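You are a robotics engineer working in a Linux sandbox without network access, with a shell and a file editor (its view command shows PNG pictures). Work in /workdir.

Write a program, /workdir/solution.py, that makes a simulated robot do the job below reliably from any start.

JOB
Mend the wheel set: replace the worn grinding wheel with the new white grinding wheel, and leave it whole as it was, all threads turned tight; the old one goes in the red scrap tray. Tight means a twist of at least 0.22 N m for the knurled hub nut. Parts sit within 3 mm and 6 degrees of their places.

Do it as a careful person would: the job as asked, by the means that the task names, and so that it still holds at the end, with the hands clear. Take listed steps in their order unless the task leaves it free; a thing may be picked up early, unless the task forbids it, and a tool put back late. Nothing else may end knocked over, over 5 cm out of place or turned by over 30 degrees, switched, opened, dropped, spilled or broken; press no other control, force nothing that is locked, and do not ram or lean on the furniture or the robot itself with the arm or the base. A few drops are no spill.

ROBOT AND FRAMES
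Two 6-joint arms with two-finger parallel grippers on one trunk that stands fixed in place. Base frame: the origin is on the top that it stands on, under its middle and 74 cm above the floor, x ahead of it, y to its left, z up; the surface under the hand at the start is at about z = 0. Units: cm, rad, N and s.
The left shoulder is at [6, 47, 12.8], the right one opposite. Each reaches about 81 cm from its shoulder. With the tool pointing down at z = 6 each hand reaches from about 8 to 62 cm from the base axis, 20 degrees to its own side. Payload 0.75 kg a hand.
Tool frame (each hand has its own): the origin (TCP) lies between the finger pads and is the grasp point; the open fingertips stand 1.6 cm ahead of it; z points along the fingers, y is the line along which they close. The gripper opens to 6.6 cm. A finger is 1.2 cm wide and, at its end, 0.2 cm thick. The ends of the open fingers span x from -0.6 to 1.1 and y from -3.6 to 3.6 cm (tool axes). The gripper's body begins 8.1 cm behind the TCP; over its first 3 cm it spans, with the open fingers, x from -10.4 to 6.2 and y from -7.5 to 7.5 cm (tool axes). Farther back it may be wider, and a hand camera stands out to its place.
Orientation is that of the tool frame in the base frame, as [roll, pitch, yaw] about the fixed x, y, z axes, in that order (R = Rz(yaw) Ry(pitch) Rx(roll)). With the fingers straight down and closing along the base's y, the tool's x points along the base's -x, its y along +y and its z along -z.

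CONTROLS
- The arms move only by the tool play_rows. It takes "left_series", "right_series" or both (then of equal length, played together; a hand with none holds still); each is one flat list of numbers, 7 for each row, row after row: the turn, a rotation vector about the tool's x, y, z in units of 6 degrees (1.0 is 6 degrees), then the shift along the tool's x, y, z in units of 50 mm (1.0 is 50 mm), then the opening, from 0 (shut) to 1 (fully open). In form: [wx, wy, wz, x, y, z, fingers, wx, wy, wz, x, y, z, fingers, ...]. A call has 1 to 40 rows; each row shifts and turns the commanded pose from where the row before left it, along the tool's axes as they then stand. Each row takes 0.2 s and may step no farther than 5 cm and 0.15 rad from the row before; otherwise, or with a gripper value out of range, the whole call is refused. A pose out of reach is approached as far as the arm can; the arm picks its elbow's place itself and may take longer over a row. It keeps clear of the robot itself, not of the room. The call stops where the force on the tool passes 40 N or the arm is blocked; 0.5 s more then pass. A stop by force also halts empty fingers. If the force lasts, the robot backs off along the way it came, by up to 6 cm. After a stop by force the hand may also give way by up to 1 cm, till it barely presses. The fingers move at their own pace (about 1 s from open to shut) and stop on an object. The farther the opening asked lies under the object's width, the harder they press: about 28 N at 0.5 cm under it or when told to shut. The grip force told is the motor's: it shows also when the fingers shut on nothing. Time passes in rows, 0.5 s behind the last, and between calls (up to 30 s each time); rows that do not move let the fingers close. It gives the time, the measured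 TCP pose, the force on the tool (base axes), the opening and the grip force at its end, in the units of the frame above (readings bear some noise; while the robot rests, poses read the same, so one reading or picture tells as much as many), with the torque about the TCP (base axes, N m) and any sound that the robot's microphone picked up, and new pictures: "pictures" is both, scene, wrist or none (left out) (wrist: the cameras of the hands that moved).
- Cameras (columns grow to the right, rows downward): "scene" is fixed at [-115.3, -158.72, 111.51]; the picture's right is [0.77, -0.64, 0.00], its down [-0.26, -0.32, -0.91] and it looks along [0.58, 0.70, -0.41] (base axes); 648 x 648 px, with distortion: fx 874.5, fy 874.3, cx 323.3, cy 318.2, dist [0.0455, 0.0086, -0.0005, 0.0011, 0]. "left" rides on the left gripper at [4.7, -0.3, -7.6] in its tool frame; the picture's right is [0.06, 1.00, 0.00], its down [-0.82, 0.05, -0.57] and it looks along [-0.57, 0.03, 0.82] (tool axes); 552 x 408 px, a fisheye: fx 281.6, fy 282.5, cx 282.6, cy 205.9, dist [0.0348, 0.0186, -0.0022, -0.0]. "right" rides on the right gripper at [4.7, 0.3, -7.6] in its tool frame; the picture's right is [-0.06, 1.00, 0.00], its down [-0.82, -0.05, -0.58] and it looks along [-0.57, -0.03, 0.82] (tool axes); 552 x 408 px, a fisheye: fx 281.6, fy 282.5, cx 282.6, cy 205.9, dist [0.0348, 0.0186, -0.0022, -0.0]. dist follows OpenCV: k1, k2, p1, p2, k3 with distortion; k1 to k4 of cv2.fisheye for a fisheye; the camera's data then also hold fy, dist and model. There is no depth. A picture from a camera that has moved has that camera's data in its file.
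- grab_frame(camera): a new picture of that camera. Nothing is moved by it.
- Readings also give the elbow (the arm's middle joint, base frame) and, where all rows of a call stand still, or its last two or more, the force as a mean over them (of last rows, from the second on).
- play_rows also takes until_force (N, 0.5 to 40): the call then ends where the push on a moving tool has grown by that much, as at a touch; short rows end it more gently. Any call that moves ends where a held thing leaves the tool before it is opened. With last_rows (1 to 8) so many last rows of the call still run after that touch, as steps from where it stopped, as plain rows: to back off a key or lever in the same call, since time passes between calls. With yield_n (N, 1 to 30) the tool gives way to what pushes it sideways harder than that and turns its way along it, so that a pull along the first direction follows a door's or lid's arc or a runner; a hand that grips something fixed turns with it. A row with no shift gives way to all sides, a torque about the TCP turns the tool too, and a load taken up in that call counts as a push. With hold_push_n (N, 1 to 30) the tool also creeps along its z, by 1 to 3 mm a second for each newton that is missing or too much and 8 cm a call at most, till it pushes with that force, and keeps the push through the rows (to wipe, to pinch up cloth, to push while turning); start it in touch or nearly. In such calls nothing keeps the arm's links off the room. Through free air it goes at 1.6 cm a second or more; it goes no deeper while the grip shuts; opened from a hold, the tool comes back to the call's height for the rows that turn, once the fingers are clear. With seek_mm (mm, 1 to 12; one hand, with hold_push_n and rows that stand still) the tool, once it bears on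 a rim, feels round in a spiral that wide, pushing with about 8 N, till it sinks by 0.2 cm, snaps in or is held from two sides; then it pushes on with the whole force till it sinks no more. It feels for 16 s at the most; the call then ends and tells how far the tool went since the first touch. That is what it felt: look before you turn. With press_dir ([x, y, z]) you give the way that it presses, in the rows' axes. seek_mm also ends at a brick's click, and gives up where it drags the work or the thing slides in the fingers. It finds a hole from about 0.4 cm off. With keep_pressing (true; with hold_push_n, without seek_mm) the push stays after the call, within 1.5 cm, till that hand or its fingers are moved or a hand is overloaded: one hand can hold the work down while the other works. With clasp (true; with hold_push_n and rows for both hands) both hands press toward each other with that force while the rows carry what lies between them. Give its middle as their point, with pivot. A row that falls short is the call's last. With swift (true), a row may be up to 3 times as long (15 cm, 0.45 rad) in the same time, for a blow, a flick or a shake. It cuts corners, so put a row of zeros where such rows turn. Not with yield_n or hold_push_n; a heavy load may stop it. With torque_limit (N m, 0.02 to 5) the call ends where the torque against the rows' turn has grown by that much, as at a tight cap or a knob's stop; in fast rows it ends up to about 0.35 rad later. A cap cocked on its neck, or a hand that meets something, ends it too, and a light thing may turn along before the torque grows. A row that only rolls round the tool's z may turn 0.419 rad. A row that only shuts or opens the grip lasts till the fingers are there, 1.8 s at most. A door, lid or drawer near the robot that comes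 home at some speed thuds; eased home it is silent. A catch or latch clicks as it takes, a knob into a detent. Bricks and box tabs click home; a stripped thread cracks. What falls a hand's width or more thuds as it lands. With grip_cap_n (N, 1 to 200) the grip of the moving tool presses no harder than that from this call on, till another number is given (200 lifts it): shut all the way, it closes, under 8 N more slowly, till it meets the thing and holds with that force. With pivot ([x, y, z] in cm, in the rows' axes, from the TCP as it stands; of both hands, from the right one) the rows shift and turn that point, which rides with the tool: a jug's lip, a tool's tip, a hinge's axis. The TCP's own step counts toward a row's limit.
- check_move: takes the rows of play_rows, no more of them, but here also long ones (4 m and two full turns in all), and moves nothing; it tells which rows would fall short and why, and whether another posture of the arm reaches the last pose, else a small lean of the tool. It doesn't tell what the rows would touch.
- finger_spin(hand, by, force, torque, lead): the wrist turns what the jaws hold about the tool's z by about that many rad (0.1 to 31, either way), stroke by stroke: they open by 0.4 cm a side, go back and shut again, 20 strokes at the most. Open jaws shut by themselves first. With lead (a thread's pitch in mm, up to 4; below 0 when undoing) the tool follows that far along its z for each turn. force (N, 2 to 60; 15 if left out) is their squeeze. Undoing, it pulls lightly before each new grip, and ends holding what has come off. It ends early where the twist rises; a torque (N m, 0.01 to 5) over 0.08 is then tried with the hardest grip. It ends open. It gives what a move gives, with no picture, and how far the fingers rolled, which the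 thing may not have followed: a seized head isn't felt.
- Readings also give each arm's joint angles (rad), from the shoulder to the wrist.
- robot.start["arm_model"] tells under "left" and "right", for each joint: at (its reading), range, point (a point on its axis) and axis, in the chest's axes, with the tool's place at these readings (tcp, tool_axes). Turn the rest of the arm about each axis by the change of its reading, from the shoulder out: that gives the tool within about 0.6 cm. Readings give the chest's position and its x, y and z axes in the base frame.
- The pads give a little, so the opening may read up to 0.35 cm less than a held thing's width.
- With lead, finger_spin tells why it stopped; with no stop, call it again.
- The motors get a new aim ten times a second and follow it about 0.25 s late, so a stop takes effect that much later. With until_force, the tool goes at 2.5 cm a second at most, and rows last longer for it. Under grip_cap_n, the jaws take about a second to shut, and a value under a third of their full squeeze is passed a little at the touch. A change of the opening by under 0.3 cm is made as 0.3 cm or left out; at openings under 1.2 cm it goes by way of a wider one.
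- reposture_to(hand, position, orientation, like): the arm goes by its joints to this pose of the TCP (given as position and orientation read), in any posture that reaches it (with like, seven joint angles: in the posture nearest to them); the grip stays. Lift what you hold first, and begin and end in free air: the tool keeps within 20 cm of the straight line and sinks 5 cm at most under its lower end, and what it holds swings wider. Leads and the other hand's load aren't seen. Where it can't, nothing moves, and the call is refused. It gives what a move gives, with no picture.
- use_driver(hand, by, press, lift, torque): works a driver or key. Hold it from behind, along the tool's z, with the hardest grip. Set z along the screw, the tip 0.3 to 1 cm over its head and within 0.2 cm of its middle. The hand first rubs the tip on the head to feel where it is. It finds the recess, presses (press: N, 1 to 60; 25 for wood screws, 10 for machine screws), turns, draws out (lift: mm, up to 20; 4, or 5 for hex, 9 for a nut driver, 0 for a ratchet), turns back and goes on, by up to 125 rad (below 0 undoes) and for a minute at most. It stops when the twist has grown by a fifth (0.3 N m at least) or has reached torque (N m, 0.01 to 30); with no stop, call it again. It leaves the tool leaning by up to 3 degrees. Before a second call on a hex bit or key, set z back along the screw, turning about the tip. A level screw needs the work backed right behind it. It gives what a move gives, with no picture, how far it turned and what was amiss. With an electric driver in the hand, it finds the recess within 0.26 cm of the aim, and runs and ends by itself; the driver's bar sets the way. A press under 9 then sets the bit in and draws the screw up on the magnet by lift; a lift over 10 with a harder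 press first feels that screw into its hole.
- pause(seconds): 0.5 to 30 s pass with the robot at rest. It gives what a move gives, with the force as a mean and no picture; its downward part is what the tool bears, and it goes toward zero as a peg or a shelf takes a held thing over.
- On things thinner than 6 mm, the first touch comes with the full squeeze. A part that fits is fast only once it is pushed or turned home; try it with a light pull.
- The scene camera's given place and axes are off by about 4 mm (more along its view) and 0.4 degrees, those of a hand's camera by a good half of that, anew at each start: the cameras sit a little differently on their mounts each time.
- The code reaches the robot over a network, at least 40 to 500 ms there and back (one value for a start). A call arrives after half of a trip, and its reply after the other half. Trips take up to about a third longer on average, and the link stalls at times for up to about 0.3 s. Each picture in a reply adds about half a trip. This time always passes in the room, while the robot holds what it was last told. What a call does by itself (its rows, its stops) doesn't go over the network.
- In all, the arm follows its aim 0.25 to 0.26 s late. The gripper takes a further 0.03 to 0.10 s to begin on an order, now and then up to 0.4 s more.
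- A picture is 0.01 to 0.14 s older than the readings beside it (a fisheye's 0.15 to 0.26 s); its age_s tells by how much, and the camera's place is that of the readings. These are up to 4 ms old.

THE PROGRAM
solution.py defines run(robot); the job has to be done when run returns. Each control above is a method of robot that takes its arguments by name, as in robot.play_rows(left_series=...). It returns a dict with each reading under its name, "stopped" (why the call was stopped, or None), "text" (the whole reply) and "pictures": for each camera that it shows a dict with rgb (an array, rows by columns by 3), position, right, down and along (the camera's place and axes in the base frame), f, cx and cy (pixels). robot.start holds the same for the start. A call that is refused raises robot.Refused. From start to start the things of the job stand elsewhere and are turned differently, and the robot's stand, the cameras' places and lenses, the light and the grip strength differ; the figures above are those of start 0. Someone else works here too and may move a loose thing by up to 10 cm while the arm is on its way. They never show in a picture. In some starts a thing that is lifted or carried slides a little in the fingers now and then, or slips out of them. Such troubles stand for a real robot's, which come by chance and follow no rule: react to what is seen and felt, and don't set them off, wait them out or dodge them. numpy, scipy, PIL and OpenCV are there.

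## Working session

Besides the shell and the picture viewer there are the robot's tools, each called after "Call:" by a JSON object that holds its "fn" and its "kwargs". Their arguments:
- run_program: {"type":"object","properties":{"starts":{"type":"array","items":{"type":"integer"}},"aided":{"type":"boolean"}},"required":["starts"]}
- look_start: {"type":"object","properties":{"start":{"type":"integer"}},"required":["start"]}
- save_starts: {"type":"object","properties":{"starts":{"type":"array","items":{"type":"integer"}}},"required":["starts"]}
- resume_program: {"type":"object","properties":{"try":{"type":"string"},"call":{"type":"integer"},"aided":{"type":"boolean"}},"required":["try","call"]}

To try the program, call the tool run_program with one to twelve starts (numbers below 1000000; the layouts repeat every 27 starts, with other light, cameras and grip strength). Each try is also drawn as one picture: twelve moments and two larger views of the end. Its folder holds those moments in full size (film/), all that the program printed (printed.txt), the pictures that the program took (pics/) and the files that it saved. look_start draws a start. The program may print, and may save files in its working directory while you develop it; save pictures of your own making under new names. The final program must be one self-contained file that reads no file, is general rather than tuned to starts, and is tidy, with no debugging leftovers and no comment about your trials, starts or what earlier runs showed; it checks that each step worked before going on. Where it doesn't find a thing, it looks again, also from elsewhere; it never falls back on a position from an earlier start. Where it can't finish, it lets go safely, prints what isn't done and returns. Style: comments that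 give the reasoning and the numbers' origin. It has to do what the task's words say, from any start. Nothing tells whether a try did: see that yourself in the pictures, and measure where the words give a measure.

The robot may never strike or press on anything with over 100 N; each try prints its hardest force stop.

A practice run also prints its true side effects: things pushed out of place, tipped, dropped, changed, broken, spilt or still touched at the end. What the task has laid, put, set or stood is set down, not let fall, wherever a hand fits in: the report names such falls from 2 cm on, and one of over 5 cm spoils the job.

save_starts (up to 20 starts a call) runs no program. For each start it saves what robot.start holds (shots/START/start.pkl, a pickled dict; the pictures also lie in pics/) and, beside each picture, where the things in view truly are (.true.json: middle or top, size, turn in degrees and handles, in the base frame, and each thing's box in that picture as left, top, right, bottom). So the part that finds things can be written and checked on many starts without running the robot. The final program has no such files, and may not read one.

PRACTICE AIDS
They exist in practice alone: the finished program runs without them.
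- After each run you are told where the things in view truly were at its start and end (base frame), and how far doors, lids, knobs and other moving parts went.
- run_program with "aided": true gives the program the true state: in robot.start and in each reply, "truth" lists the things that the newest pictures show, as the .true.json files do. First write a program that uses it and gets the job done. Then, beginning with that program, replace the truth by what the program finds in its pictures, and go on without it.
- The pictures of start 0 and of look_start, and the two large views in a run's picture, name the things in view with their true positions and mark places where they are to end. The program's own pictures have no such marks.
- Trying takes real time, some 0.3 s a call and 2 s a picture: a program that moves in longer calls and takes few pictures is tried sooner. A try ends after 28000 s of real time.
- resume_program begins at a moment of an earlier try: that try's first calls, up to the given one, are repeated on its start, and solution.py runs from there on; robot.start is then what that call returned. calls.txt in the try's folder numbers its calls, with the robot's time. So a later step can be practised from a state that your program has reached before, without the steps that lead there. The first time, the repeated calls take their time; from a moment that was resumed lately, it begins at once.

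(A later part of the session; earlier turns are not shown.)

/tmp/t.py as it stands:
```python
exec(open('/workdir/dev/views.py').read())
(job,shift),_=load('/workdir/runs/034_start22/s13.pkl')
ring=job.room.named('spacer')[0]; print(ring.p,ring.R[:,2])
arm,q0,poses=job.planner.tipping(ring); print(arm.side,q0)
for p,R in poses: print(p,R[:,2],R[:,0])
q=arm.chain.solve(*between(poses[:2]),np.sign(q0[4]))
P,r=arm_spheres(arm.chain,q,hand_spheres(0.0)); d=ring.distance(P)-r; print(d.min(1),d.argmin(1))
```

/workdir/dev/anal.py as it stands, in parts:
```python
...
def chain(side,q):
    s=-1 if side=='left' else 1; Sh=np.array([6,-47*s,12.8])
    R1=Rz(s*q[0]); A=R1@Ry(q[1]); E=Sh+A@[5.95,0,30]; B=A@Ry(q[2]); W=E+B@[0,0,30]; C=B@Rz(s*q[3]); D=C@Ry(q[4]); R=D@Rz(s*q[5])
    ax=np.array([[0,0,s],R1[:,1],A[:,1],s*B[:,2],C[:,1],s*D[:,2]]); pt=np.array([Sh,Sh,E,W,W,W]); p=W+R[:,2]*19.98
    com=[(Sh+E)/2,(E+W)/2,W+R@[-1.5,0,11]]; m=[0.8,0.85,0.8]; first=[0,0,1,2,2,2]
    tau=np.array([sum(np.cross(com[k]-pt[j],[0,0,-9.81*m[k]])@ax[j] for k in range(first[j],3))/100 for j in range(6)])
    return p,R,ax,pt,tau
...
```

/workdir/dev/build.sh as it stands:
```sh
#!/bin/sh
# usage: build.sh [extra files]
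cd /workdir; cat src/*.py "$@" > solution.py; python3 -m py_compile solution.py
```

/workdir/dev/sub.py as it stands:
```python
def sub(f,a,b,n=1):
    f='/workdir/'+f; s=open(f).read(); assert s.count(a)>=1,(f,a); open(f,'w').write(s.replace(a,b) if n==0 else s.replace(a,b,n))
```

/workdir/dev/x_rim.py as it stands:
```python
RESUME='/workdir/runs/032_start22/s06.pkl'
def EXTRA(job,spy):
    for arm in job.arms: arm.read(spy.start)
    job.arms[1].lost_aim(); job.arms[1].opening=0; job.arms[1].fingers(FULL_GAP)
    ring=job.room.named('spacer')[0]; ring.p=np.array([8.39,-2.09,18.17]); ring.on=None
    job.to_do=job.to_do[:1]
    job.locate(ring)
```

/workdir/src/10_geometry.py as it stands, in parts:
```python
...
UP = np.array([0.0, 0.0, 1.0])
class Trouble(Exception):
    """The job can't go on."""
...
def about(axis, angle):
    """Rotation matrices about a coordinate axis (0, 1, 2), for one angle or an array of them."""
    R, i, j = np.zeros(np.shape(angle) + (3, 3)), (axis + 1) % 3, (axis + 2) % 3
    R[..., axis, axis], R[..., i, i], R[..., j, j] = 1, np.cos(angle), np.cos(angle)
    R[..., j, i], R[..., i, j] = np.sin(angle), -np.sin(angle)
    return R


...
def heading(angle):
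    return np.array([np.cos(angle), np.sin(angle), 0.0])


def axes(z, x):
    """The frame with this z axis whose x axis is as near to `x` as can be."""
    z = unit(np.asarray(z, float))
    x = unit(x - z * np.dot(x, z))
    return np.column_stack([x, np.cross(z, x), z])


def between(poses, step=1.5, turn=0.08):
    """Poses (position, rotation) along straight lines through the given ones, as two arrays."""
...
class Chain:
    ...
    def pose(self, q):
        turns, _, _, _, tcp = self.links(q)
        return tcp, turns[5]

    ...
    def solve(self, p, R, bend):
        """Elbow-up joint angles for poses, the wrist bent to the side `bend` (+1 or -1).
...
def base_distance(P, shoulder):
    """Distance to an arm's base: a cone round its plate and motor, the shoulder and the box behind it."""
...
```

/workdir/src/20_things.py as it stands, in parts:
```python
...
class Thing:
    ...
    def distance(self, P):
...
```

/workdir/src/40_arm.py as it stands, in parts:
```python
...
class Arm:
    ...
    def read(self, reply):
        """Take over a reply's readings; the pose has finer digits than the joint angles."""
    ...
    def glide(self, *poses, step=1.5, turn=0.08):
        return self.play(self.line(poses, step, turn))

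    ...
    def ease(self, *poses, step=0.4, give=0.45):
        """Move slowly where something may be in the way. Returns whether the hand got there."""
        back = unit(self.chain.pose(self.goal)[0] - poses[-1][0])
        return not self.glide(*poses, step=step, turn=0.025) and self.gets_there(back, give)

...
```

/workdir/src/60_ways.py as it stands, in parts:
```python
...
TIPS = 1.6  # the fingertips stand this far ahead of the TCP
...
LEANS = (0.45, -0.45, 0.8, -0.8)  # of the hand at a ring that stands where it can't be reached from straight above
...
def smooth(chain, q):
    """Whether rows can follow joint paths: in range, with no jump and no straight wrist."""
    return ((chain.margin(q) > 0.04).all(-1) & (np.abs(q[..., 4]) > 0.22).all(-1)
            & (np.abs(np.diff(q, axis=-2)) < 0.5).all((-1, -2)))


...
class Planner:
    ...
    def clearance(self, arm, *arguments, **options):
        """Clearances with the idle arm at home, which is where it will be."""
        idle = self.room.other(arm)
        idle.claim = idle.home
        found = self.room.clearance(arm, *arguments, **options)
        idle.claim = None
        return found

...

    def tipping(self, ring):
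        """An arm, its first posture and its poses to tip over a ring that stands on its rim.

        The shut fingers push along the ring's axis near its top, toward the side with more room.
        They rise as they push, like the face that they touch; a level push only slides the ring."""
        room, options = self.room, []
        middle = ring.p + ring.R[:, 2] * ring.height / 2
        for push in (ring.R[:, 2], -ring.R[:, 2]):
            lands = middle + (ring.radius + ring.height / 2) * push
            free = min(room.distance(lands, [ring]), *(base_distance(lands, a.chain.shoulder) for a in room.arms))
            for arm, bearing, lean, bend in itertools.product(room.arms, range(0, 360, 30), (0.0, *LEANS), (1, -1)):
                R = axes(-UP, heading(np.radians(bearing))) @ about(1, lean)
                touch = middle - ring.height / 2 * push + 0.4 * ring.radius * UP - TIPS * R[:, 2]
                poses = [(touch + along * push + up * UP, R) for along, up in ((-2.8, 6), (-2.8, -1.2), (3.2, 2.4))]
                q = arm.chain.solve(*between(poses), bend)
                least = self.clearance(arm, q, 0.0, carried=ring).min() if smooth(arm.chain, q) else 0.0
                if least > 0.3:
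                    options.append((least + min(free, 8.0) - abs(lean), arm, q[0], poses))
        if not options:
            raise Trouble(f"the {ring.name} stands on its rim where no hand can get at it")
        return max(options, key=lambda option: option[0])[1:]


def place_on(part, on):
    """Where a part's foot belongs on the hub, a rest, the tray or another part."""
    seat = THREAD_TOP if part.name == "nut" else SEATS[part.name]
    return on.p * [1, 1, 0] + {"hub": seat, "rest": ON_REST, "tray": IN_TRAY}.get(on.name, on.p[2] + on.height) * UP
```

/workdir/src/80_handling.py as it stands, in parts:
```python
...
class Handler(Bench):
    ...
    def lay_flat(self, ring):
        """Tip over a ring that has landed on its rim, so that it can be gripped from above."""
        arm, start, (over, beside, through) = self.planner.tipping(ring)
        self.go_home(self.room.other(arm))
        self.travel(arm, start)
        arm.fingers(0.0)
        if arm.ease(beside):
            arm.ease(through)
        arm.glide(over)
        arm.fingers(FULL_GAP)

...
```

View /workdir/runs/034_start22/film.png

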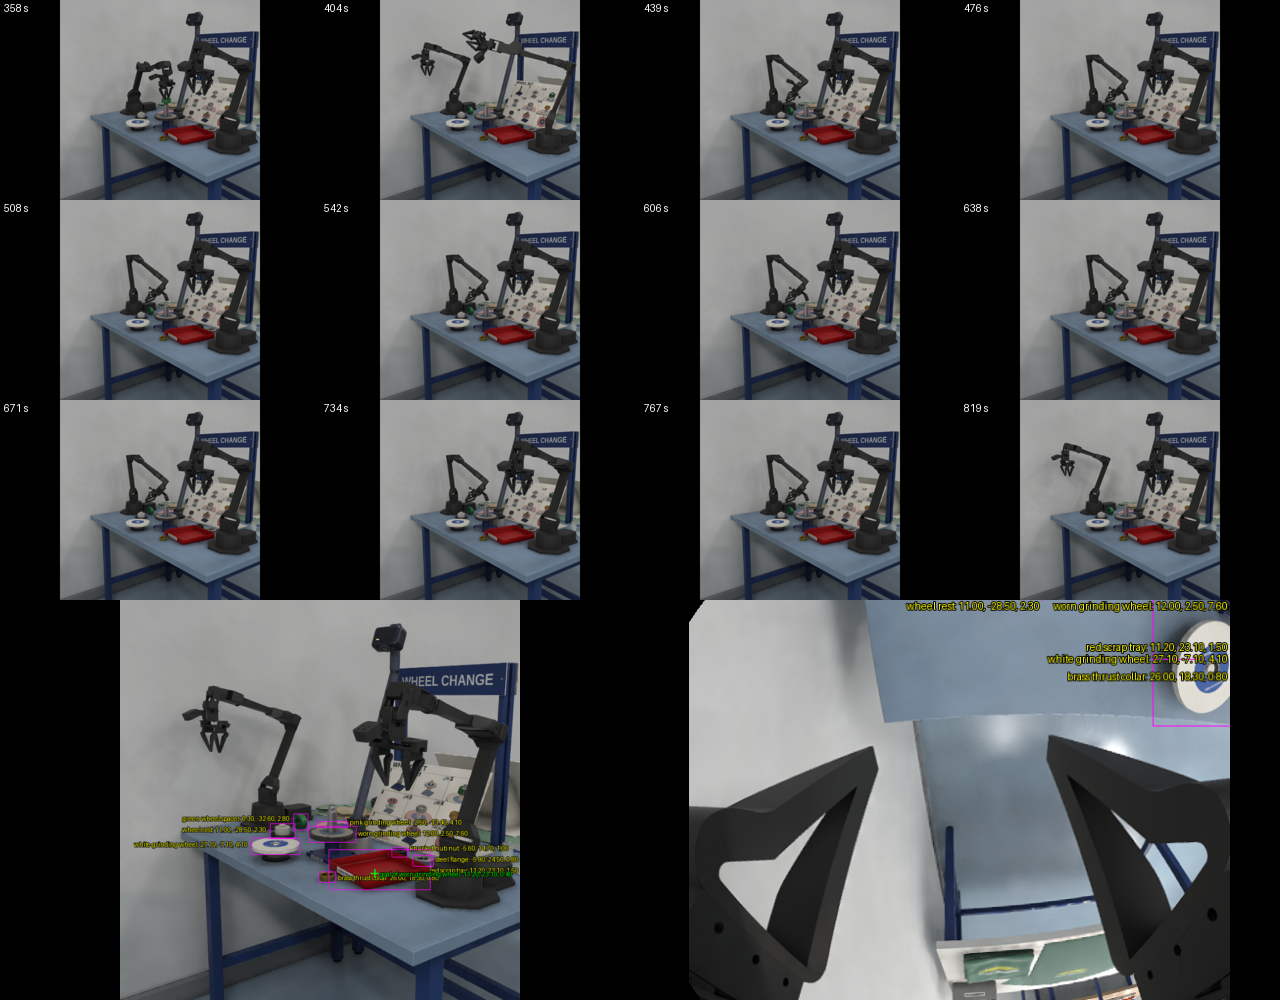

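```bash
cd /workdir; export OMP_NUM_THREADS=1 OPENBLAS_NUM_THREADS=1; python3 - <<'E'
import re
s=open('/workdir/src/60_ways.py').read()
a=s.index('    def tipping(self, ring):'); b=s.index('\n\ndef place_on')
s=s[:a]+'''    def tipping(self, ring):
        """An arm, its first posture and its poses to tip over a ring that stands on its rim.

        The shut fingers push along the ring's axis near its top, toward the side with more room.
        They rise as they push, like the face that they touch; a level push only slides the ring."""
        room, options = self.room, []
        middle = ring.p + ring.R[:, 2] * ring.height / 2
        for push in (ring.R[:, 2], -ring.R[:, 2]):
            lands = middle + (ring.radius + ring.height / 2) * push
            free = min(room.distance(lands, [ring]), *(base_distance(lands, a.chain.shoulder) for a in room.arms))
            for arm, bearing, lean, bend in itertools.product(room.arms, range(0, 360, 30), (0.0, *LEANS), (1, -1)):
                R = axes(-UP, heading(np.radians(bearing))) @ about(1, lean)
                touch = middle - ring.height / 2 * push + 0.4 * ring.radius * UP - TIPS * R[:, 2]
                poses = [(touch + along * push + up * UP, R) for along, up in ((-3.2, 6), (-3.2, -1.2), (3.2, 2.4))]
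                down, across = (arm.chain.solve(*between(part), bend) for part in (poses[:2], poses[1:]))
                if smooth(arm.chain, np.vstack([down, across])):
                    least = min(self.clearance(arm, down, 0.0).min(),
                                self.clearance(arm, across, 0.0, carried=ring).min())
                    # A little chance in the choice keeps a second attempt from being the same.
                    merit = least + min(free, 8.0) - abs(lean) + 0.5 * room.random.random()
                    options += [(merit, arm, down[0], poses)] * bool(least > 0.5)
        if not options:
            raise Trouble(f"the {ring.name} stands on its rim where no hand can get at it")
        return max(options, key=lambda option: option[0])[1:]
'''+s[b:]
open('/workdir/src/60_ways.py','w').write(s)
exec(open('/workdir/dev/sub.py').read())
sub('src/80_handling.py','''        if arm.ease(beside):
            arm.ease(through)
        arm.glide(over)
''','''        for pose in zip(*between([over, beside, through], 1.3)):  # in short moves, so that a block is noticed early
            if not arm.ease(pose, give=0.6):
                break
        arm.glide((arm.chain.pose(arm.goal)[0] + 1.5 * UP, over[1]), over)
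''')
E
python3 /tmp/t.py;  sh dev/build.sh dev/dbg.py dev/r_job.py dev/x_rim.py
```

```text
[  2.23 -33.11   2.9 ] [-1.    0.09  0.  ]
right [ 1.59 -0.31  2.35 -0.03  1.61  0.03]
[  5.42 -32.69  11.5 ] [-0.   -0.43 -0.9 ] [-0.   -0.9   0.43]
[  5.42 -32.69   4.3 ] [-0.   -0.43 -0.9 ] [-0.   -0.9   0.43]
[ -0.96 -32.13   7.9 ] [-0.   -0.43 -0.9 ] [-0.   -0.9   0.43]
[5.15 4.01 3.08 2.27 1.68 1.04] [ 8  8  8  9  9 11]
```

Call:
{"fn": "resume_program", "kwargs": {"try": "032_start22", "call": 197, "aided": true}}

```text
start 22: the program ran to its end; ended at 510 s after 87 calls; force stops 0; side effects: none; picture: runs/035_start22/film.png
truly, at the start (base frame, cm): white grinding wheel middle [27.1, -7.1, 4.1], turned 120.0 degrees; green wheel spacer middle [12.0, 2.5, 9.5], turned 90.0 degrees; pink grinding wheel middle [12.0, 2.5, 11.4], turned 90.0 degrees; steel flange middle [12.0, 2.5, 12.8], turned 90.0 degrees; brass thrust collar middle [12.0, 2.5, 14.4], turned 90.0 degrees; knurled hub nut middle [12.0, 2.5, 16.2], turned 90.0 degrees; worn grinding wheel middle [12.0, 2.5, 7.6], turned 90.0 degrees; scrap top [11.2, 23.1, 0.4], turned 83.0 degrees; red scrap tray middle [11.2, 23.1, 1.5], turned 83.0 degrees; wheel rest middle [11.0, -28.5, 2.3], turned 90.0 degrees; wheel rest middle [27.1, -7.1, 2.3], turned 95.0 degrees
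truly, at the end (base frame, cm): white grinding wheel middle [27.1, -7.1, 4.1], turned 120.0 degrees; green wheel spacer middle [-4.3, -27.5, 1.3], turned 51.0 degrees; pink grinding wheel middle [-2.5, -13.4, 4.1], turned 158.0 degrees; steel flange middle [-5.9, 24.5, 0.8], turned 90.0 degrees; brass thrust collar middle [26.0, 18.3, 0.8], turned 75.0 degrees; knurled hub nut middle [-5.6, 14.7, 1.0], turned -126.0 degrees; worn grinding wheel middle [12.0, 2.5, 7.6], turned 90.0 degrees; scrap top [11.2, 23.1, 0.4], turned 83.0 degrees; wheel rest middle [11.0, -28.5, 2.3], turned 90.0 degrees; red scrap tray middle [11.2, 23.1, 1.5], turned 83.0 degrees
```

```bash
cd /workdir; grep -v "search spacer" runs/035_start22/log.txt | cut -c1-200 | head -60
```

```text
#183 0s       TRUTH wheel rest [ -2.9 -13.5   2.3] -> [27.1 -7.1  2.3] 0
#183 0s       TRUTH wheel rest [27.1 -7.1  2.3] -> [ 11.  -28.5   2.3] 0
#184 361s LOCATE spacer [ 8.39 -2.09 18.17] err [ 7.81 30.77 16.52] tilt 0.0/90 true [0.2, -32.9, 2.9]
#212 414s   on rim True spacer [  2.21 -33.12   2.9 ] err [ 0.38 -0.15  0.  ] tilt 90.0/90 true [0.2, -32.9, 2.9]
#212 414s LOCATED spacer [  2.21 -33.12   2.9 ] err [ 0.38 -0.15  0.  ] tilt 90.0/90 true [0.2, -32.9, 2.9] None
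#212 414s saved s13
#212 414s TIP spacer [  2.21 -33.12   2.9 ] err [ 0.38 -0.15  0.  ] tilt 90.0/90 true [0.2, -32.9, 2.9]
#216 428s   ease right True z 11.51 lag [0.01 0.03 0.01] gap 0.0 
#217 430s   ease right True z 10.22 lag [ 0.03  0.05 -0.09] gap 0.0 
#218 431s   ease right True z 9.09 lag [ 0.01  0.15 -0.01] gap 0.0 
#219 433s   ease right True z 7.89 lag [ 0.01 -0.05 -0.01] gap 0.0 
#220 434s   ease right True z 6.63 lag [ 0.06  0.1  -0.07] gap 0.0 
#221 436s   ease right True z 5.59 lag [ 0.03 -0.02  0.09] gap 0.0 
#222 437s   ease right True z 4.48 lag [-0.02  0.    0.18] gap 0.0 
#223 439s   ease right True z 5.00 lag [-0.05 -0.19  0.1 ] gap 0.0 
#224 441s   ease right True z 5.54 lag [-0.02 -0.17  0.04] gap 0.0 
#225 441s       TRUTH green wheel spacer [  0.2 -32.9   2.9] -> [ -0.1 -32.4   3. ] 82
#225 442s   ease right True z 6.22 lag [ 0.01 -0.14  0.12] gap 0.0 
#226 442s       TRUTH green wheel spacer [ -0.1 -32.4   3. ] -> [ -0.5 -32.4   3.1] 75
#226 444s   ease right True z 6.89 lag [-0.02  0.07  0.19] gap 0.0 
#227 444s       TRUTH green wheel spacer [ -0.5 -32.4   3.1] -> [ -0.9 -32.4   3.1] 67
#227 445s   ease right True z 7.41 lag [-0.05 -0.07  0.11] gap 0.0 
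#228 445s       TRUTH green wheel spacer [ -0.9 -32.4   3.1] -> [ -1.9 -32.3   1.3] 0
#228 447s   ease right True z 8.05 lag [-0.11 -0.1   0.15] gap 0.0 
#231 450s TIPPED spacer [  2.21 -33.12   2.9 ] err [ 2.48 -0.75  1.6 ] tilt 90.0/0 true [-1.9, -32.3, 1.3]
#232 450s LOCATE spacer [  2.21 -33.12   2.9 ] err [ 2.48 -0.75  1.6 ] tilt 90.0/0 true [-1.9, -32.3, 1.3]
#242 466s   on rim False spacer [ -1.13 -32.38  -0.  ] err [ 0.39 -0.12 -0.05] tilt 0.0/0 true [-1.9, -32.3, 1.3]
#242 466s LOCATED spacer [ -1.13 -32.38  -0.  ] err [ 0.39 -0.12 -0.05] tilt 0.0/0 true [-1.9, -32.3, 1.3] None
#242 466s PICK spacer right bearing 300 roll 26 clear 2.5 [ 2.04 -0.19  2.33 -0.06  1.51 -0.03]
#248 477s   refind True spacer [ -1.11 -32.4   -0.  ] err [ 0.41 -0.14 -0.05] tilt 0.0/0 true [-1.9, -32.3, 1.3]
#249 477s    check_move  ['every row is in reach']
#251 481s   ease right True z 3.83 lag [-0.    0.13 -0.02] gap 6.6 
#252 483s   ease right True z 2.54 lag [-0.01  0.18 -0.12] gap 6.6 
#255 486s       TRUTH green wheel spacer [ -1.9 -32.3   1.3] -> [ -1.8 -32.4   2.5] 0
#255 487s   ease right True z 3.81 lag [ 0.08 -0.11  0.  ] gap 5.73 true [-13.8 -34.9   2.5] tilt 0
#256 487s       TRUTH green wheel spacer [ -1.8 -32.4   2.5] -> [ -1.8 -32.4   4.8] 0
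#256 489s   ease right True z 6.04 lag [ 0.1  -0.2  -0.06] gap 5.73 true [-13.8 -34.9   4.8] tilt 0
#257 491s   ease right True z 9.07 lag [ 0.13 -0.25 -0.09] gap 5.73 true [-13.8 -35.    7.8] tilt 0
#258 491s    check_move  ['every row is in reach']
#261 496s   grip [-0.86 -0.04  2.52] [ 24.92  -0.   -51.59] spacer [ -3.59 -27.56   6.44] err [ 0.32 -0.19 -0.11] tilt 0.5/1 true [-4.3, -27.4, 7.8] slack [ 0.    0.03 -0.01]
#261 496s LOWER spacer [ -3.62 -27.46   0.  ] bearing 30 clear 2.5 [ 2.43 -0.27  2.4  -0.49  1.25 -1.02]
#262 496s       TRUTH green wheel spacer [ -4.3 -27.4   7.9] -> [ -4.2 -27.5   2.6] 1
#263 499s       TRUTH green wheel spacer [ -4.2 -27.5   2.6] -> [ -4.2 -27.5   1.3] 1
#263 500s   ease right True z 2.65 lag [ 0.13 -0.06 -0.08] gap 5.73 true [-16.2 -30.    1.3] tilt 1
#267 505s   refind True spacer [ -3.52 -27.57   0.  ] err [ 0.39 -0.11 -0.05] tilt 0.0/0 true [-4.3, -27.5, 1.3]
#267 505s WITHDRAW []
#269 510s END [] cpu 17.176515206 wall 141.03425073623657
```

```bash
cd /workdir; sh dev/build.sh dev/dbg.py dev/r_job.py; cat dev/summ.sh
```

```text
#!/bin/sh
# usage: summ.sh 031
for d in /workdir/runs/$1_start*; do echo "== $d"; grep -h "PRINT\|STOPPED\|CRASH\|END\|SCREWED\|WATCHDOG\|LOCATE\|force on the tool\|blocked" $d/log.txt | cut -c1-190 | head -${2:-16}; done
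```

Call:
{"fn": "run_program", "kwargs": {"starts": [24,25,46,37,33,36,28,30,39,32,49,48], "aided": true}}

```text
start 24: the program ran to its end; ended at 747 s after 454 calls; force stops 0; side effects: none; picture: runs/036_start24/film.png
truly, at the start (base frame, cm): white grinding wheel middle [30.9, -8.1, 4.1], turned 108.0 degrees; pink grinding wheel middle [12.0, 2.5, 11.4], turned 90.0 degrees; steel flange middle [12.0, 2.5, 12.8], turned 90.0 degrees; brass thrust collar middle [12.0, 2.5, 14.4], turned 90.0 degrees; knurled hub nut middle [12.0, 2.5, 16.2], turned 90.0 degrees; worn grinding wheel middle [12.0, 2.5, 7.6], turned 90.0 degrees; scrap top [17.7, 22.8, 0.4], turned 94.0 degrees; red scrap tray middle [17.7, 22.8, 1.5], turned 94.0 degrees; wheel rest middle [11.0, -28.5, 2.3], turned 90.0 degrees
truly, at the end (base frame, cm): white grinding wheel middle [12.0, 2.5, 7.6], turned 153.0 degrees; pink grinding wheel middle [12.0, 2.5, 11.4], turned 98.0 degrees; steel flange middle [12.0, 2.5, 12.8], turned 15.0 degrees; brass thrust collar middle [12.0, 2.5, 14.4], turned 85.0 degrees; knurled hub nut middle [12.0, 2.5, 16.2], turned -153.0 degrees; worn grinding wheel middle [19.1, 23.9, 1.1], turned 135.0 degrees; scrap top [17.7, 22.8, 0.4], turned 94.0 degrees; wheel rest middle [11.0, -28.5, 2.3], turned 90.0 degrees; red scrap tray middle [17.7, 22.8, 1.5], turned 94.0 degrees

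start 25: the program ran to its end; ended at 730 s after 445 calls; force stops 0; side effects: none; picture: runs/036_start25/film.png
truly, at the start (base frame, cm): white grinding wheel middle [26.8, -2.5, 4.1], turned 138.0 degrees; pink grinding wheel middle [12.0, 2.5, 11.4], turned 90.0 degrees; steel flange middle [12.0, 2.5, 12.8], turned 90.0 degrees; brass thrust collar middle [12.0, 2.5, 14.4], turned 90.0 degrees; knurled hub nut middle [12.0, 2.5, 16.2], turned 90.0 degrees; worn grinding wheel middle [12.0, 2.5, 7.6], turned 90.0 degrees; scrap top [20.0, 21.4, 0.4], turned 87.0 degrees; red scrap tray middle [20.0, 21.4, 1.5], turned 87.0 degrees; wheel rest middle [26.8, -2.5, 2.3], turned 113.0 degrees; wheel rest middle [11.0, -28.5, 2.3], turned 90.0 degrees
truly, at the end (base frame, cm): white grinding wheel middle [12.0, 2.4, 7.6], turned 157.0 degrees; pink grinding wheel middle [12.0, 2.5, 11.4], turned 98.0 degrees; steel flange middle [12.0, 2.5, 12.8], turned 45.0 degrees; brass thrust collar middle [12.0, 2.5, 14.4], turned 75.0 degrees; knurled hub nut middle [12.0, 2.5, 16.2], turned 115.0 degrees; worn grinding wheel middle [20.7, 21.8, 1.1], turned 133.0 degrees; scrap top [20.0, 21.4, 0.4], turned 87.0 degrees; wheel rest middle [11.0, -28.5, 2.3], turned 90.0 degrees; red scrap tray middle [20.0, 21.4, 1.5], turned 87.0 degrees

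start 46: the program ran to its end; ended at 755 s after 464 calls; force stops 0; side effects: none; picture: runs/036_start46/film.png
truly, at the start (base frame, cm): white grinding wheel middle [15.7, -15.6, 4.1], turned 99.0 degrees; green wheel spacer middle [12.0, 2.5, 9.5], turned 90.0 degrees; pink grinding wheel middle [12.0, 2.5, 11.4], turned 90.0 degrees; steel flange middle [12.0, 2.5, 12.8], turned 90.0 degrees; brass thrust collar middle [12.0, 2.5, 14.4], turned 90.0 degrees; knurled hub nut middle [12.0, 2.5, 16.2], turned 90.0 degrees; worn grinding wheel middle [12.0, 2.5, 7.6], turned 90.0 degrees; scrap top [8.4, 23.1, 0.4], turned 103.0 degrees; red scrap tray middle [8.4, 23.1, 1.5], turned 103.0 degrees; wheel rest middle [11.0, -28.5, 2.3], turned 90.0 degrees
truly, at the end (base frame, cm): white grinding wheel middle [12.0, 2.5, 7.6], turned 99.0 degrees; green wheel spacer middle [12.0, 2.5, 9.5], turned 15.0 degrees; pink grinding wheel middle [12.0, 2.5, 11.4], turned 105.0 degrees; steel flange middle [12.0, 2.5, 12.8], turned 90.0 degrees; brass thrust collar middle [12.0, 2.5, 14.4], turned -58.0 degrees; knurled hub nut middle [12.0, 2.5, 16.2], turned -174.0 degrees; worn grinding wheel middle [7.6, 23.0, 1.1], turned 84.0 degrees; scrap top [8.4, 23.1, 0.4], turned 103.0 degrees; wheel rest middle [11.0, -28.5, 2.3], turned 90.0 degrees; red scrap tray middle [8.4, 23.1, 1.5], turned 103.0 degrees

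start 37: the program ran to its end; ended at 723 s after 469 calls; force stops 0; side effects: none; picture: runs/036_start37/film.png
truly, at the start (base frame, cm): white grinding wheel middle [0.0, 21.1, 4.1], turned -103.0 degrees; pink grinding wheel middle [13.0, 2.5, 11.4], turned -90.0 degrees; steel flange middle [13.0, 2.5, 12.8], turned -90.0 degrees; brass thrust collar middle [13.0, 2.5, 14.4], turned -90.0 degrees; knurled hub nut middle [13.0, 2.5, 16.2], turned -90.0 degrees; worn grinding wheel middle [13.0, 2.5, 7.6], turned -90.0 degrees; scrap top [15.5, -20.8, 0.4], turned -53.0 degrees; leaflet middle [45.3, 1.1, 13.3], turned -94.0 degrees; wheel rest middle [28.0, 18.5, 2.3], turned -90.0 degrees; red scrap tray middle [15.5, -20.8, 1.5], turned -53.0 degrees; wheel rest middle [14.0, 33.5, 2.3], turned -90.0 degrees; wheel rest middle [0.0, 21.1, 2.3], turned -128.0 degrees
truly, at the end (base frame, cm): white grinding wheel middle [13.0, 2.5, 7.6], turned -41.0 degrees; green wheel spacer middle [13.0, 2.5, 9.5], turned 121.0 degrees; pink grinding wheel middle [13.0, 2.5, 11.4], turned -61.0 degrees; steel flange middle [13.0, 2.5, 12.8], turned -15.0 degrees; brass thrust collar middle [13.0, 2.5, 14.4], turned -150.0 degrees; knurled hub nut middle [13.0, 2.5, 16.2], turned 69.0 degrees; worn grinding wheel middle [14.7, -20.5, 1.1], turned -84.0 degrees; scrap top [15.5, -20.8, 0.4], turned -53.0 degrees; safety goggles middle [53.0, -41.5, 3.7], turned -110.0 degrees; wheel rest middle [14.0, 33.5, 2.3], turned -90.0 degrees; work gloves middle [53.2, 45.3, 1.3], turned -78.0 degrees; wheel rest middle [28.0, 18.5, 2.3], turned -90.0 degrees; red scrap tray middle [15.5, -20.8, 1.5], turned -53.0 degrees
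Trying again, since the spacer is not in the fingers.

start 33: the program ran to its end; ended at 728 s after 462 calls; force stops 0; side effects: none; picture: runs/036_start33/film.png
truly, at the start (base frame, cm): white grinding wheel middle [0.8, 21.0, 4.1], turned -90.0 degrees; green wheel spacer middle [18.0, 7.5, 9.5], turned -90.0 degrees; pink grinding wheel middle [18.0, 7.5, 11.4], turned -90.0 degrees; steel flange middle [18.0, 7.5, 12.8], turned -90.0 degrees; brass thrust collar middle [18.0, 7.5, 14.4], turned -90.0 degrees; knurled hub nut middle [18.0, 7.5, 16.2], turned -90.0 degrees; worn grinding wheel middle [18.0, 7.5, 7.6], turned -90.0 degrees; scrap top [19.8, -19.7, 0.4], turned -66.0 degrees; wheel rest middle [33.0, 23.5, 2.3], turned -90.0 degrees; wheel rest middle [19.0, 38.5, 2.3], turned -90.0 degrees; leaflet middle [54.8, 10.8, 13.3], turned -91.0 degrees; safety goggles middle [58.0, -36.5, 3.7], turned -110.0 degrees; wheel rest middle [0.8, 21.0, 2.3], turned -115.0 degrees; red scrap tray middle [19.8, -19.7, 1.5], turned -66.0 degrees
truly, at the end (base frame, cm): white grinding wheel middle [18.0, 7.6, 7.6], turned -22.0 degrees; green wheel spacer middle [18.0, 7.6, 9.5], turned -90.0 degrees; pink grinding wheel middle [18.0, 7.5, 11.4], turned -99.0 degrees; steel flange middle [18.0, 7.5, 12.8], turned -106.0 degrees; brass thrust collar middle [18.0, 7.5, 14.4], turned -90.0 degrees; knurled hub nut middle [18.0, 7.5, 16.2], turned 43.0 degrees; worn grinding wheel middle [20.0, -19.7, 1.1], turned -150.0 degrees; scrap top [19.7, -19.7, 0.4], turned -66.0 degrees; wheel rest middle [19.0, 38.5, 2.3], turned -90.0 degrees; wheel rest middle [33.0, 23.5, 2.3], turned -90.0 degrees; safety goggles middle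 [58.0, -36.5, 3.7], turned -110.0 degrees; red scrap tray middle [19.7, -19.7, 1.5], turned -66.0 degrees; work gloves middle [58.3, 50.3, 1.3], turned -78.0 degrees
Trying again, since the robot will not let its hand go to the white wheel that way.

start 36: the program ran to its end; ended at 885 s after 457 calls; force stops 0; side effects: none; picture: runs/036_start36/film.png
truly, at the start (base frame, cm): white grinding wheel middle [2.1, 17.8, 4.1], turned -65.0 degrees; green wheel spacer middle [18.0, 2.5, 9.5], turned -90.0 degrees; pink grinding wheel middle [18.0, 2.5, 11.4], turned -90.0 degrees; steel flange middle [18.0, 2.5, 12.8], turned -90.0 degrees; brass thrust collar middle [18.0, 2.5, 14.4], turned -90.0 degrees; knurled hub nut middle [18.0, 2.5, 16.2], turned -90.0 degrees; worn grinding wheel middle [18.0, 2.5, 7.6], turned -90.0 degrees; scrap top [20.5, -19.2, 0.4], turned -91.0 degrees; wheel rest middle [33.0, 18.5, 2.3], turned -90.0 degrees; red scrap tray middle [20.5, -19.2, 1.5], turned -91.0 degrees; leaflet middle [52.1, -5.4, 13.3], turned -85.0 degrees; wheel rest middle [19.0, 33.5, 2.3], turned -90.0 degrees; wheel rest middle [2.1, 17.8, 2.3], turned -90.0 degrees
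truly, at the end (base frame, cm): white grinding wheel middle [18.0, 2.6, 7.6], turned 0.0 degrees; green wheel spacer middle [18.0, 2.5, 9.5], turned -159.0 degrees; pink grinding wheel middle [18.0, 2.5, 11.4], turned -90.0 degrees; steel flange middle [18.0, 2.5, 12.8], turned -93.0 degrees; brass thrust collar middle [18.0, 2.5, 14.4], turned -105.0 degrees; knurled hub nut middle [18.0, 2.5, 16.2], turned 46.0 degrees; worn grinding wheel middle [20.5, -17.8, 1.1], turned -100.0 degrees; scrap top [20.5, -19.2, 0.4], turned -91.0 degrees; wheel rest middle [19.0, 33.5, 2.3], turned -90.0 degrees; safety goggles middle [58.0, -41.5, 3.7], turned -110.0 degrees; wheel rest middle [33.0, 18.5, 2.3], turned -90.0 degrees; red scrap tray middle [20.5, -19.2, 1.5], turned -91.0 degrees; work gloves middle [58.2, 45.3, 1.3], turned -78.0 degrees

start 28: the program ran to its end; ended at 822 s after 449 calls; force stops 0; side effects: none; picture: runs/036_start28/film.png
truly, at the start (base frame, cm): white grinding wheel middle [30.0, -16.8, 4.1], turned 140.0 degrees; green wheel spacer middle [12.0, 2.5, 9.5], turned 90.0 degrees; pink grinding wheel middle [12.0, 2.5, 11.4], turned 90.0 degrees; steel flange middle [12.0, 2.5, 12.8], turned 90.0 degrees; brass thrust collar middle [12.0, 2.5, 14.4], turned 90.0 degrees; knurled hub nut middle [12.0, 2.5, 16.2], turned 90.0 degrees; worn grinding wheel middle [12.0, 2.5, 7.6], turned 90.0 degrees; scrap top [23.3, 24.1, 0.4], turned 102.0 degrees; wheel rest middle [30.0, -16.8, 2.3], turned 115.0 degrees; red scrap tray middle [23.3, 24.1, 1.5], turned 102.0 degrees; wheel rest middle [11.0, -28.5, 2.3], turned 90.0 degrees; wheel rest middle [-3.0, -13.5, 2.3], turned 90.0 degrees
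truly, at the end (base frame, cm): white grinding wheel middle [12.0, 2.5, 7.6], turned -179.0 degrees; green wheel spacer middle [12.0, 2.5, 9.5], turned 0.0 degrees; pink grinding wheel middle [12.0, 2.5, 11.4], turned 106.0 degrees; steel flange middle [12.0, 2.5, 12.8], turned 120.0 degrees; brass thrust collar middle [12.0, 2.5, 14.4], turned -30.0 degrees; knurled hub nut middle [12.0, 2.5, 16.2], turned -112.0 degrees; worn grinding wheel middle [21.9, 23.8, 1.1], turned 173.0 degrees; scrap top [23.1, 24.0, 0.4], turned 102.0 degrees; red scrap tray middle [23.1, 24.0, 1.5], turned 102.0 degrees; wheel rest middle [11.0, -28.5, 2.3], turned 90.0 degrees; wheel rest middle [30.0, -16.8, 2.3], turned 115.0 degrees

start 30: the program ran to its end; ended at 741 s after 458 calls; force stops 0; side effects: none; picture: runs/036_start30/film.png
truly, at the start (base frame, cm): white grinding wheel middle [25.9, -11.7, 4.1], turned 122.0 degrees; pink grinding wheel middle [12.0, 2.5, 11.4], turned 90.0 degrees; steel flange middle [12.0, 2.5, 12.8], turned 90.0 degrees; brass thrust collar middle [12.0, 2.5, 14.4], turned 90.0 degrees; knurled hub nut middle [12.0, 2.5, 16.2], turned 90.0 degrees; worn grinding wheel middle [12.0, 2.5, 7.6], turned 90.0 degrees; scrap top [20.4, 22.1, 0.4], turned 94.0 degrees; red scrap tray middle [20.4, 22.1, 1.5], turned 94.0 degrees; wheel rest middle [11.0, -28.5, 2.3], turned 90.0 degrees; wheel rest middle [25.9, -11.7, 2.3], turned 97.0 degrees
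truly, at the end (base frame, cm): white grinding wheel middle [12.0, 2.5, 7.6], turned 139.0 degrees; pink grinding wheel middle [12.0, 2.4, 11.4], turned 90.0 degrees; steel flange middle [12.0, 2.5, 12.8], turned 90.0 degrees; brass thrust collar middle [12.0, 2.5, 14.4], turned 75.0 degrees; knurled hub nut middle [12.0, 2.5, 16.2], turned -128.0 degrees; worn grinding wheel middle [21.6, 22.1, 1.1], turned 143.0 degrees; scrap top [20.4, 22.1, 0.4], turned 94.0 degrees; wheel rest middle [11.0, -28.5, 2.3], turned 90.0 degrees; red scrap tray middle [20.4, 22.1, 1.5], turned 94.0 degrees

start 39: the program ran to its end; ended at 697 s after 447 calls; force stops 0; side effects: none; picture: runs/036_start39/film.png
truly, at the start (base frame, cm): white grinding wheel middle [8.1, 19.1, 4.1], turned -57.0 degrees; green wheel spacer middle [18.0, 7.5, 9.5], turned -90.0 degrees; pink grinding wheel middle [18.0, 7.5, 11.4], turned -90.0 degrees; steel flange middle [18.0, 7.5, 12.8], turned -90.0 degrees; brass thrust collar middle [18.0, 7.5, 14.4], turned -90.0 degrees; knurled hub nut middle [18.0, 7.5, 16.2], turned -90.0 degrees; worn grinding wheel middle [18.0, 7.5, 7.6], turned -90.0 degrees; scrap top [24.1, -20.8, 0.4], turned -59.0 degrees; wheel rest middle [33.0, 23.5, 2.3], turned -90.0 degrees; wheel rest middle [19.0, 38.5, 2.3], turned -90.0 degrees; wheel rest middle [8.1, 19.1, 2.3], turned -82.0 degrees; safety goggles middle [58.0, -36.5, 3.7], turned -110.0 degrees; leaflet middle [55.4, 1.8, 13.3], turned -85.0 degrees; red scrap tray middle [24.1, -20.8, 1.5], turned -59.0 degrees
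truly, at the end (base frame, cm): white grinding wheel middle [18.0, 7.5, 7.6], turned -11.0 degrees; green wheel spacer middle [18.0, 7.5, 9.5], turned -90.0 degrees; pink grinding wheel middle [18.0, 7.5, 11.4], turned -90.0 degrees; steel flange middle [18.0, 7.5, 12.8], turned 180.0 degrees; brass thrust collar middle [18.0, 7.5, 14.4], turned -90.0 degrees; knurled hub nut middle [18.0, 7.5, 16.2], turned 58.0 degrees; worn grinding wheel middle [23.6, -19.8, 1.1], turned -63.0 degrees; scrap top [24.1, -20.7, 0.4], turned -59.0 degrees; wheel rest middle [19.0, 38.5, 2.3], turned -90.0 degrees; wheel rest middle [33.0, 23.5, 2.3], turned -90.0 degrees; red scrap tray middle [24.1, -20.7, 1.5], turned -59.0 degrees; safety goggles middle [58.0, -36.5, 3.7], turned -110.0 degrees; work gloves middle [58.3, 50.3, 1.3], turned -78.0 degrees

start 32: the program ran to its end; ended at 747 s after 459 calls; force stops 0; side effects: none; picture: runs/036_start32/film.png
truly, at the start (base frame, cm): white grinding wheel middle [1.7, 19.8, 4.1], turned -30.0 degrees; pink grinding wheel middle [18.0, 7.5, 11.4], turned -90.0 degrees; steel flange middle [18.0, 7.5, 12.8], turned -90.0 degrees; brass thrust collar middle [18.0, 7.5, 14.4], turned -90.0 degrees; knurled hub nut middle [18.0, 7.5, 16.2], turned -90.0 degrees; worn grinding wheel middle [18.0, 7.5, 7.6], turned -90.0 degrees; scrap top [11.6, -17.8, 0.4], turned -79.0 degrees; wheel rest middle [33.0, 23.5, 2.3], turned -90.0 degrees; wheel rest middle [19.0, 38.5, 2.3], turned -90.0 degrees; leaflet middle [51.8, 8.9, 13.3], turned -83.0 degrees; safety goggles middle [58.0, -36.5, 3.7], turned -110.0 degrees; wheel rest middle [1.7, 19.8, 2.3], turned -55.0 degrees
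truly, at the end (base frame, cm): white grinding wheel middle [18.0, 7.5, 7.6], turned 26.0 degrees; pink grinding wheel middle [18.0, 7.5, 11.4], turned -90.0 degrees; steel flange middle [18.0, 7.5, 12.8], turned 135.0 degrees; brass thrust collar middle [18.0, 7.5, 14.4], turned -90.0 degrees; knurled hub nut middle [18.0, 7.5, 16.2], turned 37.0 degrees; worn grinding wheel middle [10.3, -17.2, 1.1], turned -84.0 degrees; scrap top [11.6, -17.8, 0.4], turned -79.0 degrees; wheel rest middle [19.0, 38.5, 2.3], turned -90.0 degrees; wheel rest middle [33.0, 23.5, 2.3], turned -90.0 degrees; safety goggles middle [58.0, -36.5, 3.7], turned -110.0 degrees; work gloves middle [58.3, 50.3, 1.3], turned -78.0 degrees
Trying again, since the flange is not where it was.

start 49: the program ran to its end; ended at 789 s after 500 calls; force stops 0; side effects: none; picture: runs/036_start49/film.png
truly, at the start (base frame, cm): white grinding wheel middle [27.1, -7.1, 4.1], turned 120.0 degrees; green wheel spacer middle [12.0, 2.5, 9.5], turned 90.0 degrees; pink grinding wheel middle [12.0, 2.5, 11.4], turned 90.0 degrees; steel flange middle [12.0, 2.5, 12.8], turned 90.0 degrees; brass thrust collar middle [12.0, 2.5, 14.4], turned 90.0 degrees; knurled hub nut middle [12.0, 2.5, 16.2], turned 90.0 degrees; worn grinding wheel middle [12.0, 2.5, 7.6], turned 90.0 degrees; scrap top [11.2, 23.1, 0.4], turned 83.0 degrees; red scrap tray middle [11.2, 23.1, 1.5], turned 83.0 degrees; wheel rest middle [11.0, -28.5, 2.3], turned 90.0 degrees; wheel rest middle [27.1, -7.1, 2.3], turned 95.0 degrees
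truly, at the end (base frame, cm): white grinding wheel middle [12.0, 2.5, 7.6], turned 154.0 degrees; green wheel spacer middle [12.0, 2.5, 9.5], turned 55.0 degrees; pink grinding wheel middle [12.0, 2.5, 11.4], turned 106.0 degrees; steel flange middle [12.0, 2.5, 12.8], turned 0.0 degrees; brass thrust collar middle [12.0, 2.5, 14.4], turned 60.0 degrees; knurled hub nut middle [12.0, 2.5, 16.2], turned -149.0 degrees; worn grinding wheel middle [12.2, 23.1, 1.1], turned 67.0 degrees; scrap top [11.2, 23.1, 0.4], turned 83.0 degrees; wheel rest middle [11.0, -28.5, 2.3], turned 90.0 degrees; red scrap tray middle [11.2, 23.1, 1.5], turned 83.0 degrees
Trying again, since the spacer is not in the fingers.
Trying again, since the pink wheel is not where it was.

start 48: the program ran to its end; ended at 907 s after 454 calls; force stops 0; side effects: none; picture: runs/036_start48/film.png
truly, at the start (base frame, cm): white grinding wheel middle [20.5, -8.9, 4.1], turned 135.0 degrees; green wheel spacer middle [12.0, 2.5, 9.5], turned 90.0 degrees; pink grinding wheel middle [12.0, 2.5, 11.4], turned 90.0 degrees; steel flange middle [12.0, 2.5, 12.8], turned 90.0 degrees; brass thrust collar middle [12.0, 2.5, 14.4], turned 90.0 degrees; knurled hub nut middle [12.0, 2.5, 16.2], turned 90.0 degrees; worn grinding wheel middle [12.0, 2.5, 7.6], turned 90.0 degrees; scrap top [19.8, 26.2, 0.4], turned 104.0 degrees; red scrap tray middle [19.8, 26.2, 1.5], turned 104.0 degrees; wheel rest middle [11.0, -28.5, 2.3], turned 90.0 degrees
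truly, at the end (base frame, cm): white grinding wheel middle [12.0, 2.5, 7.6], turned 92.0 degrees; green wheel spacer middle [12.0, 2.5, 9.5], turned 16.0 degrees; pink grinding wheel middle [12.0, 2.5, 11.4], turned 90.0 degrees; steel flange middle [12.0, 2.5, 12.8], turned 75.0 degrees; brass thrust collar middle [12.0, 2.5, 14.4], turned 90.0 degrees; knurled hub nut middle [12.0, 2.5, 16.2], turned -137.0 degrees; worn grinding wheel middle [20.6, 26.3, 1.1], turned 150.0 degrees; scrap top [19.8, 26.2, 0.4], turned 104.0 degrees; red scrap tray middle [19.8, 26.2, 1.5], turned 104.0 degrees; wheel rest middle [11.0, -28.5, 2.3], turned 90.0 degrees
```

```bash
cd /workdir; sh dev/summ.sh 036 | grep -v "END\|SCREWED True" ; grep -B6 -A12 "flange is not where" runs/036_start32/log.txt | grep -v None | cut -c1-200;  grep -B6 -A3 "pink wheel is not where" runs/036_start49/log.txt | cut -c1-200; grep -B8 -A3 "is not in the fingers" runs/036_start49/log.txt runs/036_start37/log.txt -h | cut -c1-200
```

```text
== /workdir/runs/036_start24
== /workdir/runs/036_start25
== /workdir/runs/036_start28
== /workdir/runs/036_start30
== /workdir/runs/036_start32
#324 548s PRINT Trying again, since the flange is not where it was.
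#325 548s LOCATE flange [27.7  35.74 -0.  ] err [-5.42 -8.27 -0.  ] tilt 0.0/0 true [33.3, 44.0, 0.8]
#332 557s LOCATED flange [32.88 44.22 -0.  ] err [-0.23  0.21 -0.  ] tilt 0.0/0 true [33.3, 44.0, 0.8] None
== /workdir/runs/036_start33
#234 382s PRINT Trying again, since the robot will not let its hand go to the white wheel that way.
#235 382s LOCATE white wheel [ 0.57 20.9   3.4 ] err [-0.03  0.09 -0.05] tilt 0.0/0 true [0.8, 21.0, 4.1]
#242 391s LOCATED white wheel [ 0.52 20.97  3.4 ] err [-0.07  0.16 -0.05] tilt 0.0/0 true [0.8, 21.0, 4.1] rest
== /workdir/runs/036_start36
== /workdir/runs/036_start37
#275 438s PRINT Trying again, since the spacer is not in the fingers.
#276 438s LOCATE spacer [ 24.71 -33.92   5.3 ] err [-0.34 -0.31  5.25] tilt 0.3/0 true [25.5, -33.4, 1.3]
#283 446s LOCATED spacer [ 25.1  -33.77   0.  ] err [ 0.05 -0.16 -0.05] tilt 0.0/0 true [25.5, -33.4, 1.3] None
== /workdir/runs/036_start39
== /workdir/runs/036_start46
== /workdir/runs/036_start48
== /workdir/runs/036_start49
#201 330s PRINT Trying again, since the spacer is not in the fingers.
#202 330s LOCATE spacer [12.4   2.71 11.43] err [0.09 0.09 3.18] tilt 0.1/0 true [12.0, 2.5, 9.5]
#209 338s LOCATED spacer [12.31  2.59  8.2 ] err [ 0.   -0.03 -0.05] tilt 0.0/0 true [12.0, 2.5, 9.5] hub
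#329 533s PRINT Trying again, since the pink wheel is not where it was.
#330 533s LOCATE pink wheel [ -2.16 -13.35   3.4 ] err [ 0.13 -0.07 -0.05] tilt 0.0/0 true [-2.6, -13.4, 4.1]
#337 541s LOCATED pink wheel [ -2.16 -13.4    3.4 ] err [ 0.13 -0.11 -0.05] tilt 0.0/0 true [-2.6, -13.4, 4.1] rest
#319 540s   refind True pink wheel [17.83  7.56 10.7 ] err [ 0.01  0.05 -0.05] tilt 0.0/0 true [18.0, 7.5, 11.4]
#319 540s saved s11
#319 540s PICK flange left bearing 300 roll 0 clear 2.0 [ 0.5  -0.27  2.36 -0.01  0.99  2.65]
#321 543s       TRUTH steel flange [28.1 35.5  1. ] -> [33.3 44.   0.8] 0
#324 548s   search flange 1 [19.46 26.13 -0.    0.  ] 0.4
#324 548s   refind False flange [27.7  35.74 -0.  ] err [-5.42 -8.27 -0.  ] tilt 0.0/0 true [33.3, 44.0, 0.8]
#324 548s PRINT Trying again, since the flange is not where it was.
#325 548s LOCATE flange [27.7  35.74 -0.  ] err [-5.42 -8.27 -0.  ] tilt 0.0/0 true [33.3, 44.0, 0.8]
#332 557s   search flange 2 [32.89 43.92  0.    0.  ] 0.89
#332 557s   search flange 2 [19.36 38.4   3.4   0.  ] 0.72
#324 526s   search spacer 1 [12.6   2.68  8.2   0.  ] 0.73
#324 526s   refind True spacer [12.32  2.62  8.2 ] err [ 0.01  0.   -0.05] tilt 0.0/0 true [12.0, 2.5, 9.5]
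#324 526s saved s10
#324 526s PICK pink wheel right bearing 345 roll 180 clear 2.5 [ 0.91  0.1   2.1   1.01  1.72 -0.71]
#329 533s   search pink wheel 1 [ -2.11 -13.4    3.4    0.  ] 0.56
#329 533s   refind False pink wheel [ -2.16 -13.35   3.4 ] err [ 0.13 -0.07 -0.05] tilt 0.0/0 true [-2.6, -13.4, 4.1]
#329 533s PRINT Trying again, since the pink wheel is not where it was.
#330 533s LOCATE pink wheel [ -2.16 -13.35   3.4 ] err [ 0.13 -0.07 -0.05] tilt 0.0/0 true [-2.6, -13.4, 4.1]
#337 541s   search pink wheel 2 [-6.22 -5.54  0.    0.  ] 0.48
#337 541s   search pink wheel 2 None 0.0
#188 310s saved s06
#188 310s PICK spacer left bearing 60 roll 0 clear 2.5 [ 1.44  0.31  1.21 -0.01  1.61 -0.66]
#192 316s    check_move  ['every row is in reach']
#194 320s   ease left True z 11.93 lag [ 0.01  0.04 -0.07] gap 6.59 
#195 321s   ease left True z 10.72 lag [ 0.01  0.01 -0.08] gap 6.59 
#197 324s   ease left True z 11.77 lag [ 0.12  0.03 -0.2 ] gap 5.62 true [ 0.1  0.  10.6] tilt 0
#198 326s    play_rows stopped in row 6 (left hand): the held thing left the tool; the commanded pose is now the measured one []
#198 326s   ease left False z 14.03 lag [0. 0. 0.] gap 3.11 true [0.  0.  9.5] tilt 0
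#201 330s PRINT Trying again, since the spacer is not in the fingers.
#202 330s LOCATE spacer [12.4   2.71 11.43] err [0.09 0.09 3.18] tilt 0.1/0 true [12.0, 2.5, 9.5]
#209 338s   search spacer 2 [22.18 -1.37  0.    0.  ] 0.23
#209 338s   search spacer 2 [12.67  2.73  8.2   0.  ] 0.71
--
#268 430s   ease right True z 2.65 lag [ 0.03 -0.    0.05] gap 6.6 
#270 431s       TRUTH green wheel spacer [ 25.  -33.6   1.3] -> [ 25.  -33.5   2.2] 0
#270 432s   ease right True z 3.60 lag [-0.01  0.01 -0.15] gap 5.73 true [ 12.  -36.    2.2] tilt 0
#271 432s       TRUTH green wheel spacer [ 25.  -33.5   2.2] -> [ 25.  -33.6   4.5] 0
#271 434s   ease right True z 5.91 lag [-0.05 -0.06 -0.14] gap 5.73 true [ 12.  -36.1   4.5] tilt 0
#272 434s       TRUTH green wheel spacer [ 25.  -33.6   4.5] -> [ 25.5 -33.4   1.3] 0
#272 436s    play_rows stopped in row 5 (right hand): the held thing left the tool; the commanded pose is now the measured one []
#272 436s   ease right False z 7.90 lag [0. 0. 0.] gap 0.0 true [ 12.5 -35.9   1.3] tilt 0
#275 438s PRINT Trying again, since the spacer is not in the fingers.
#276 438s LOCATE spacer [ 24.71 -33.92   5.3 ] err [-0.34 -0.31  5.25] tilt 0.3/0 true [25.5, -33.4, 1.3]
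#283 446s   search spacer 2 [ 25.12 -33.7    0.     0.  ] 0.92
#283 446s   search spacer 2 None 0.0
```

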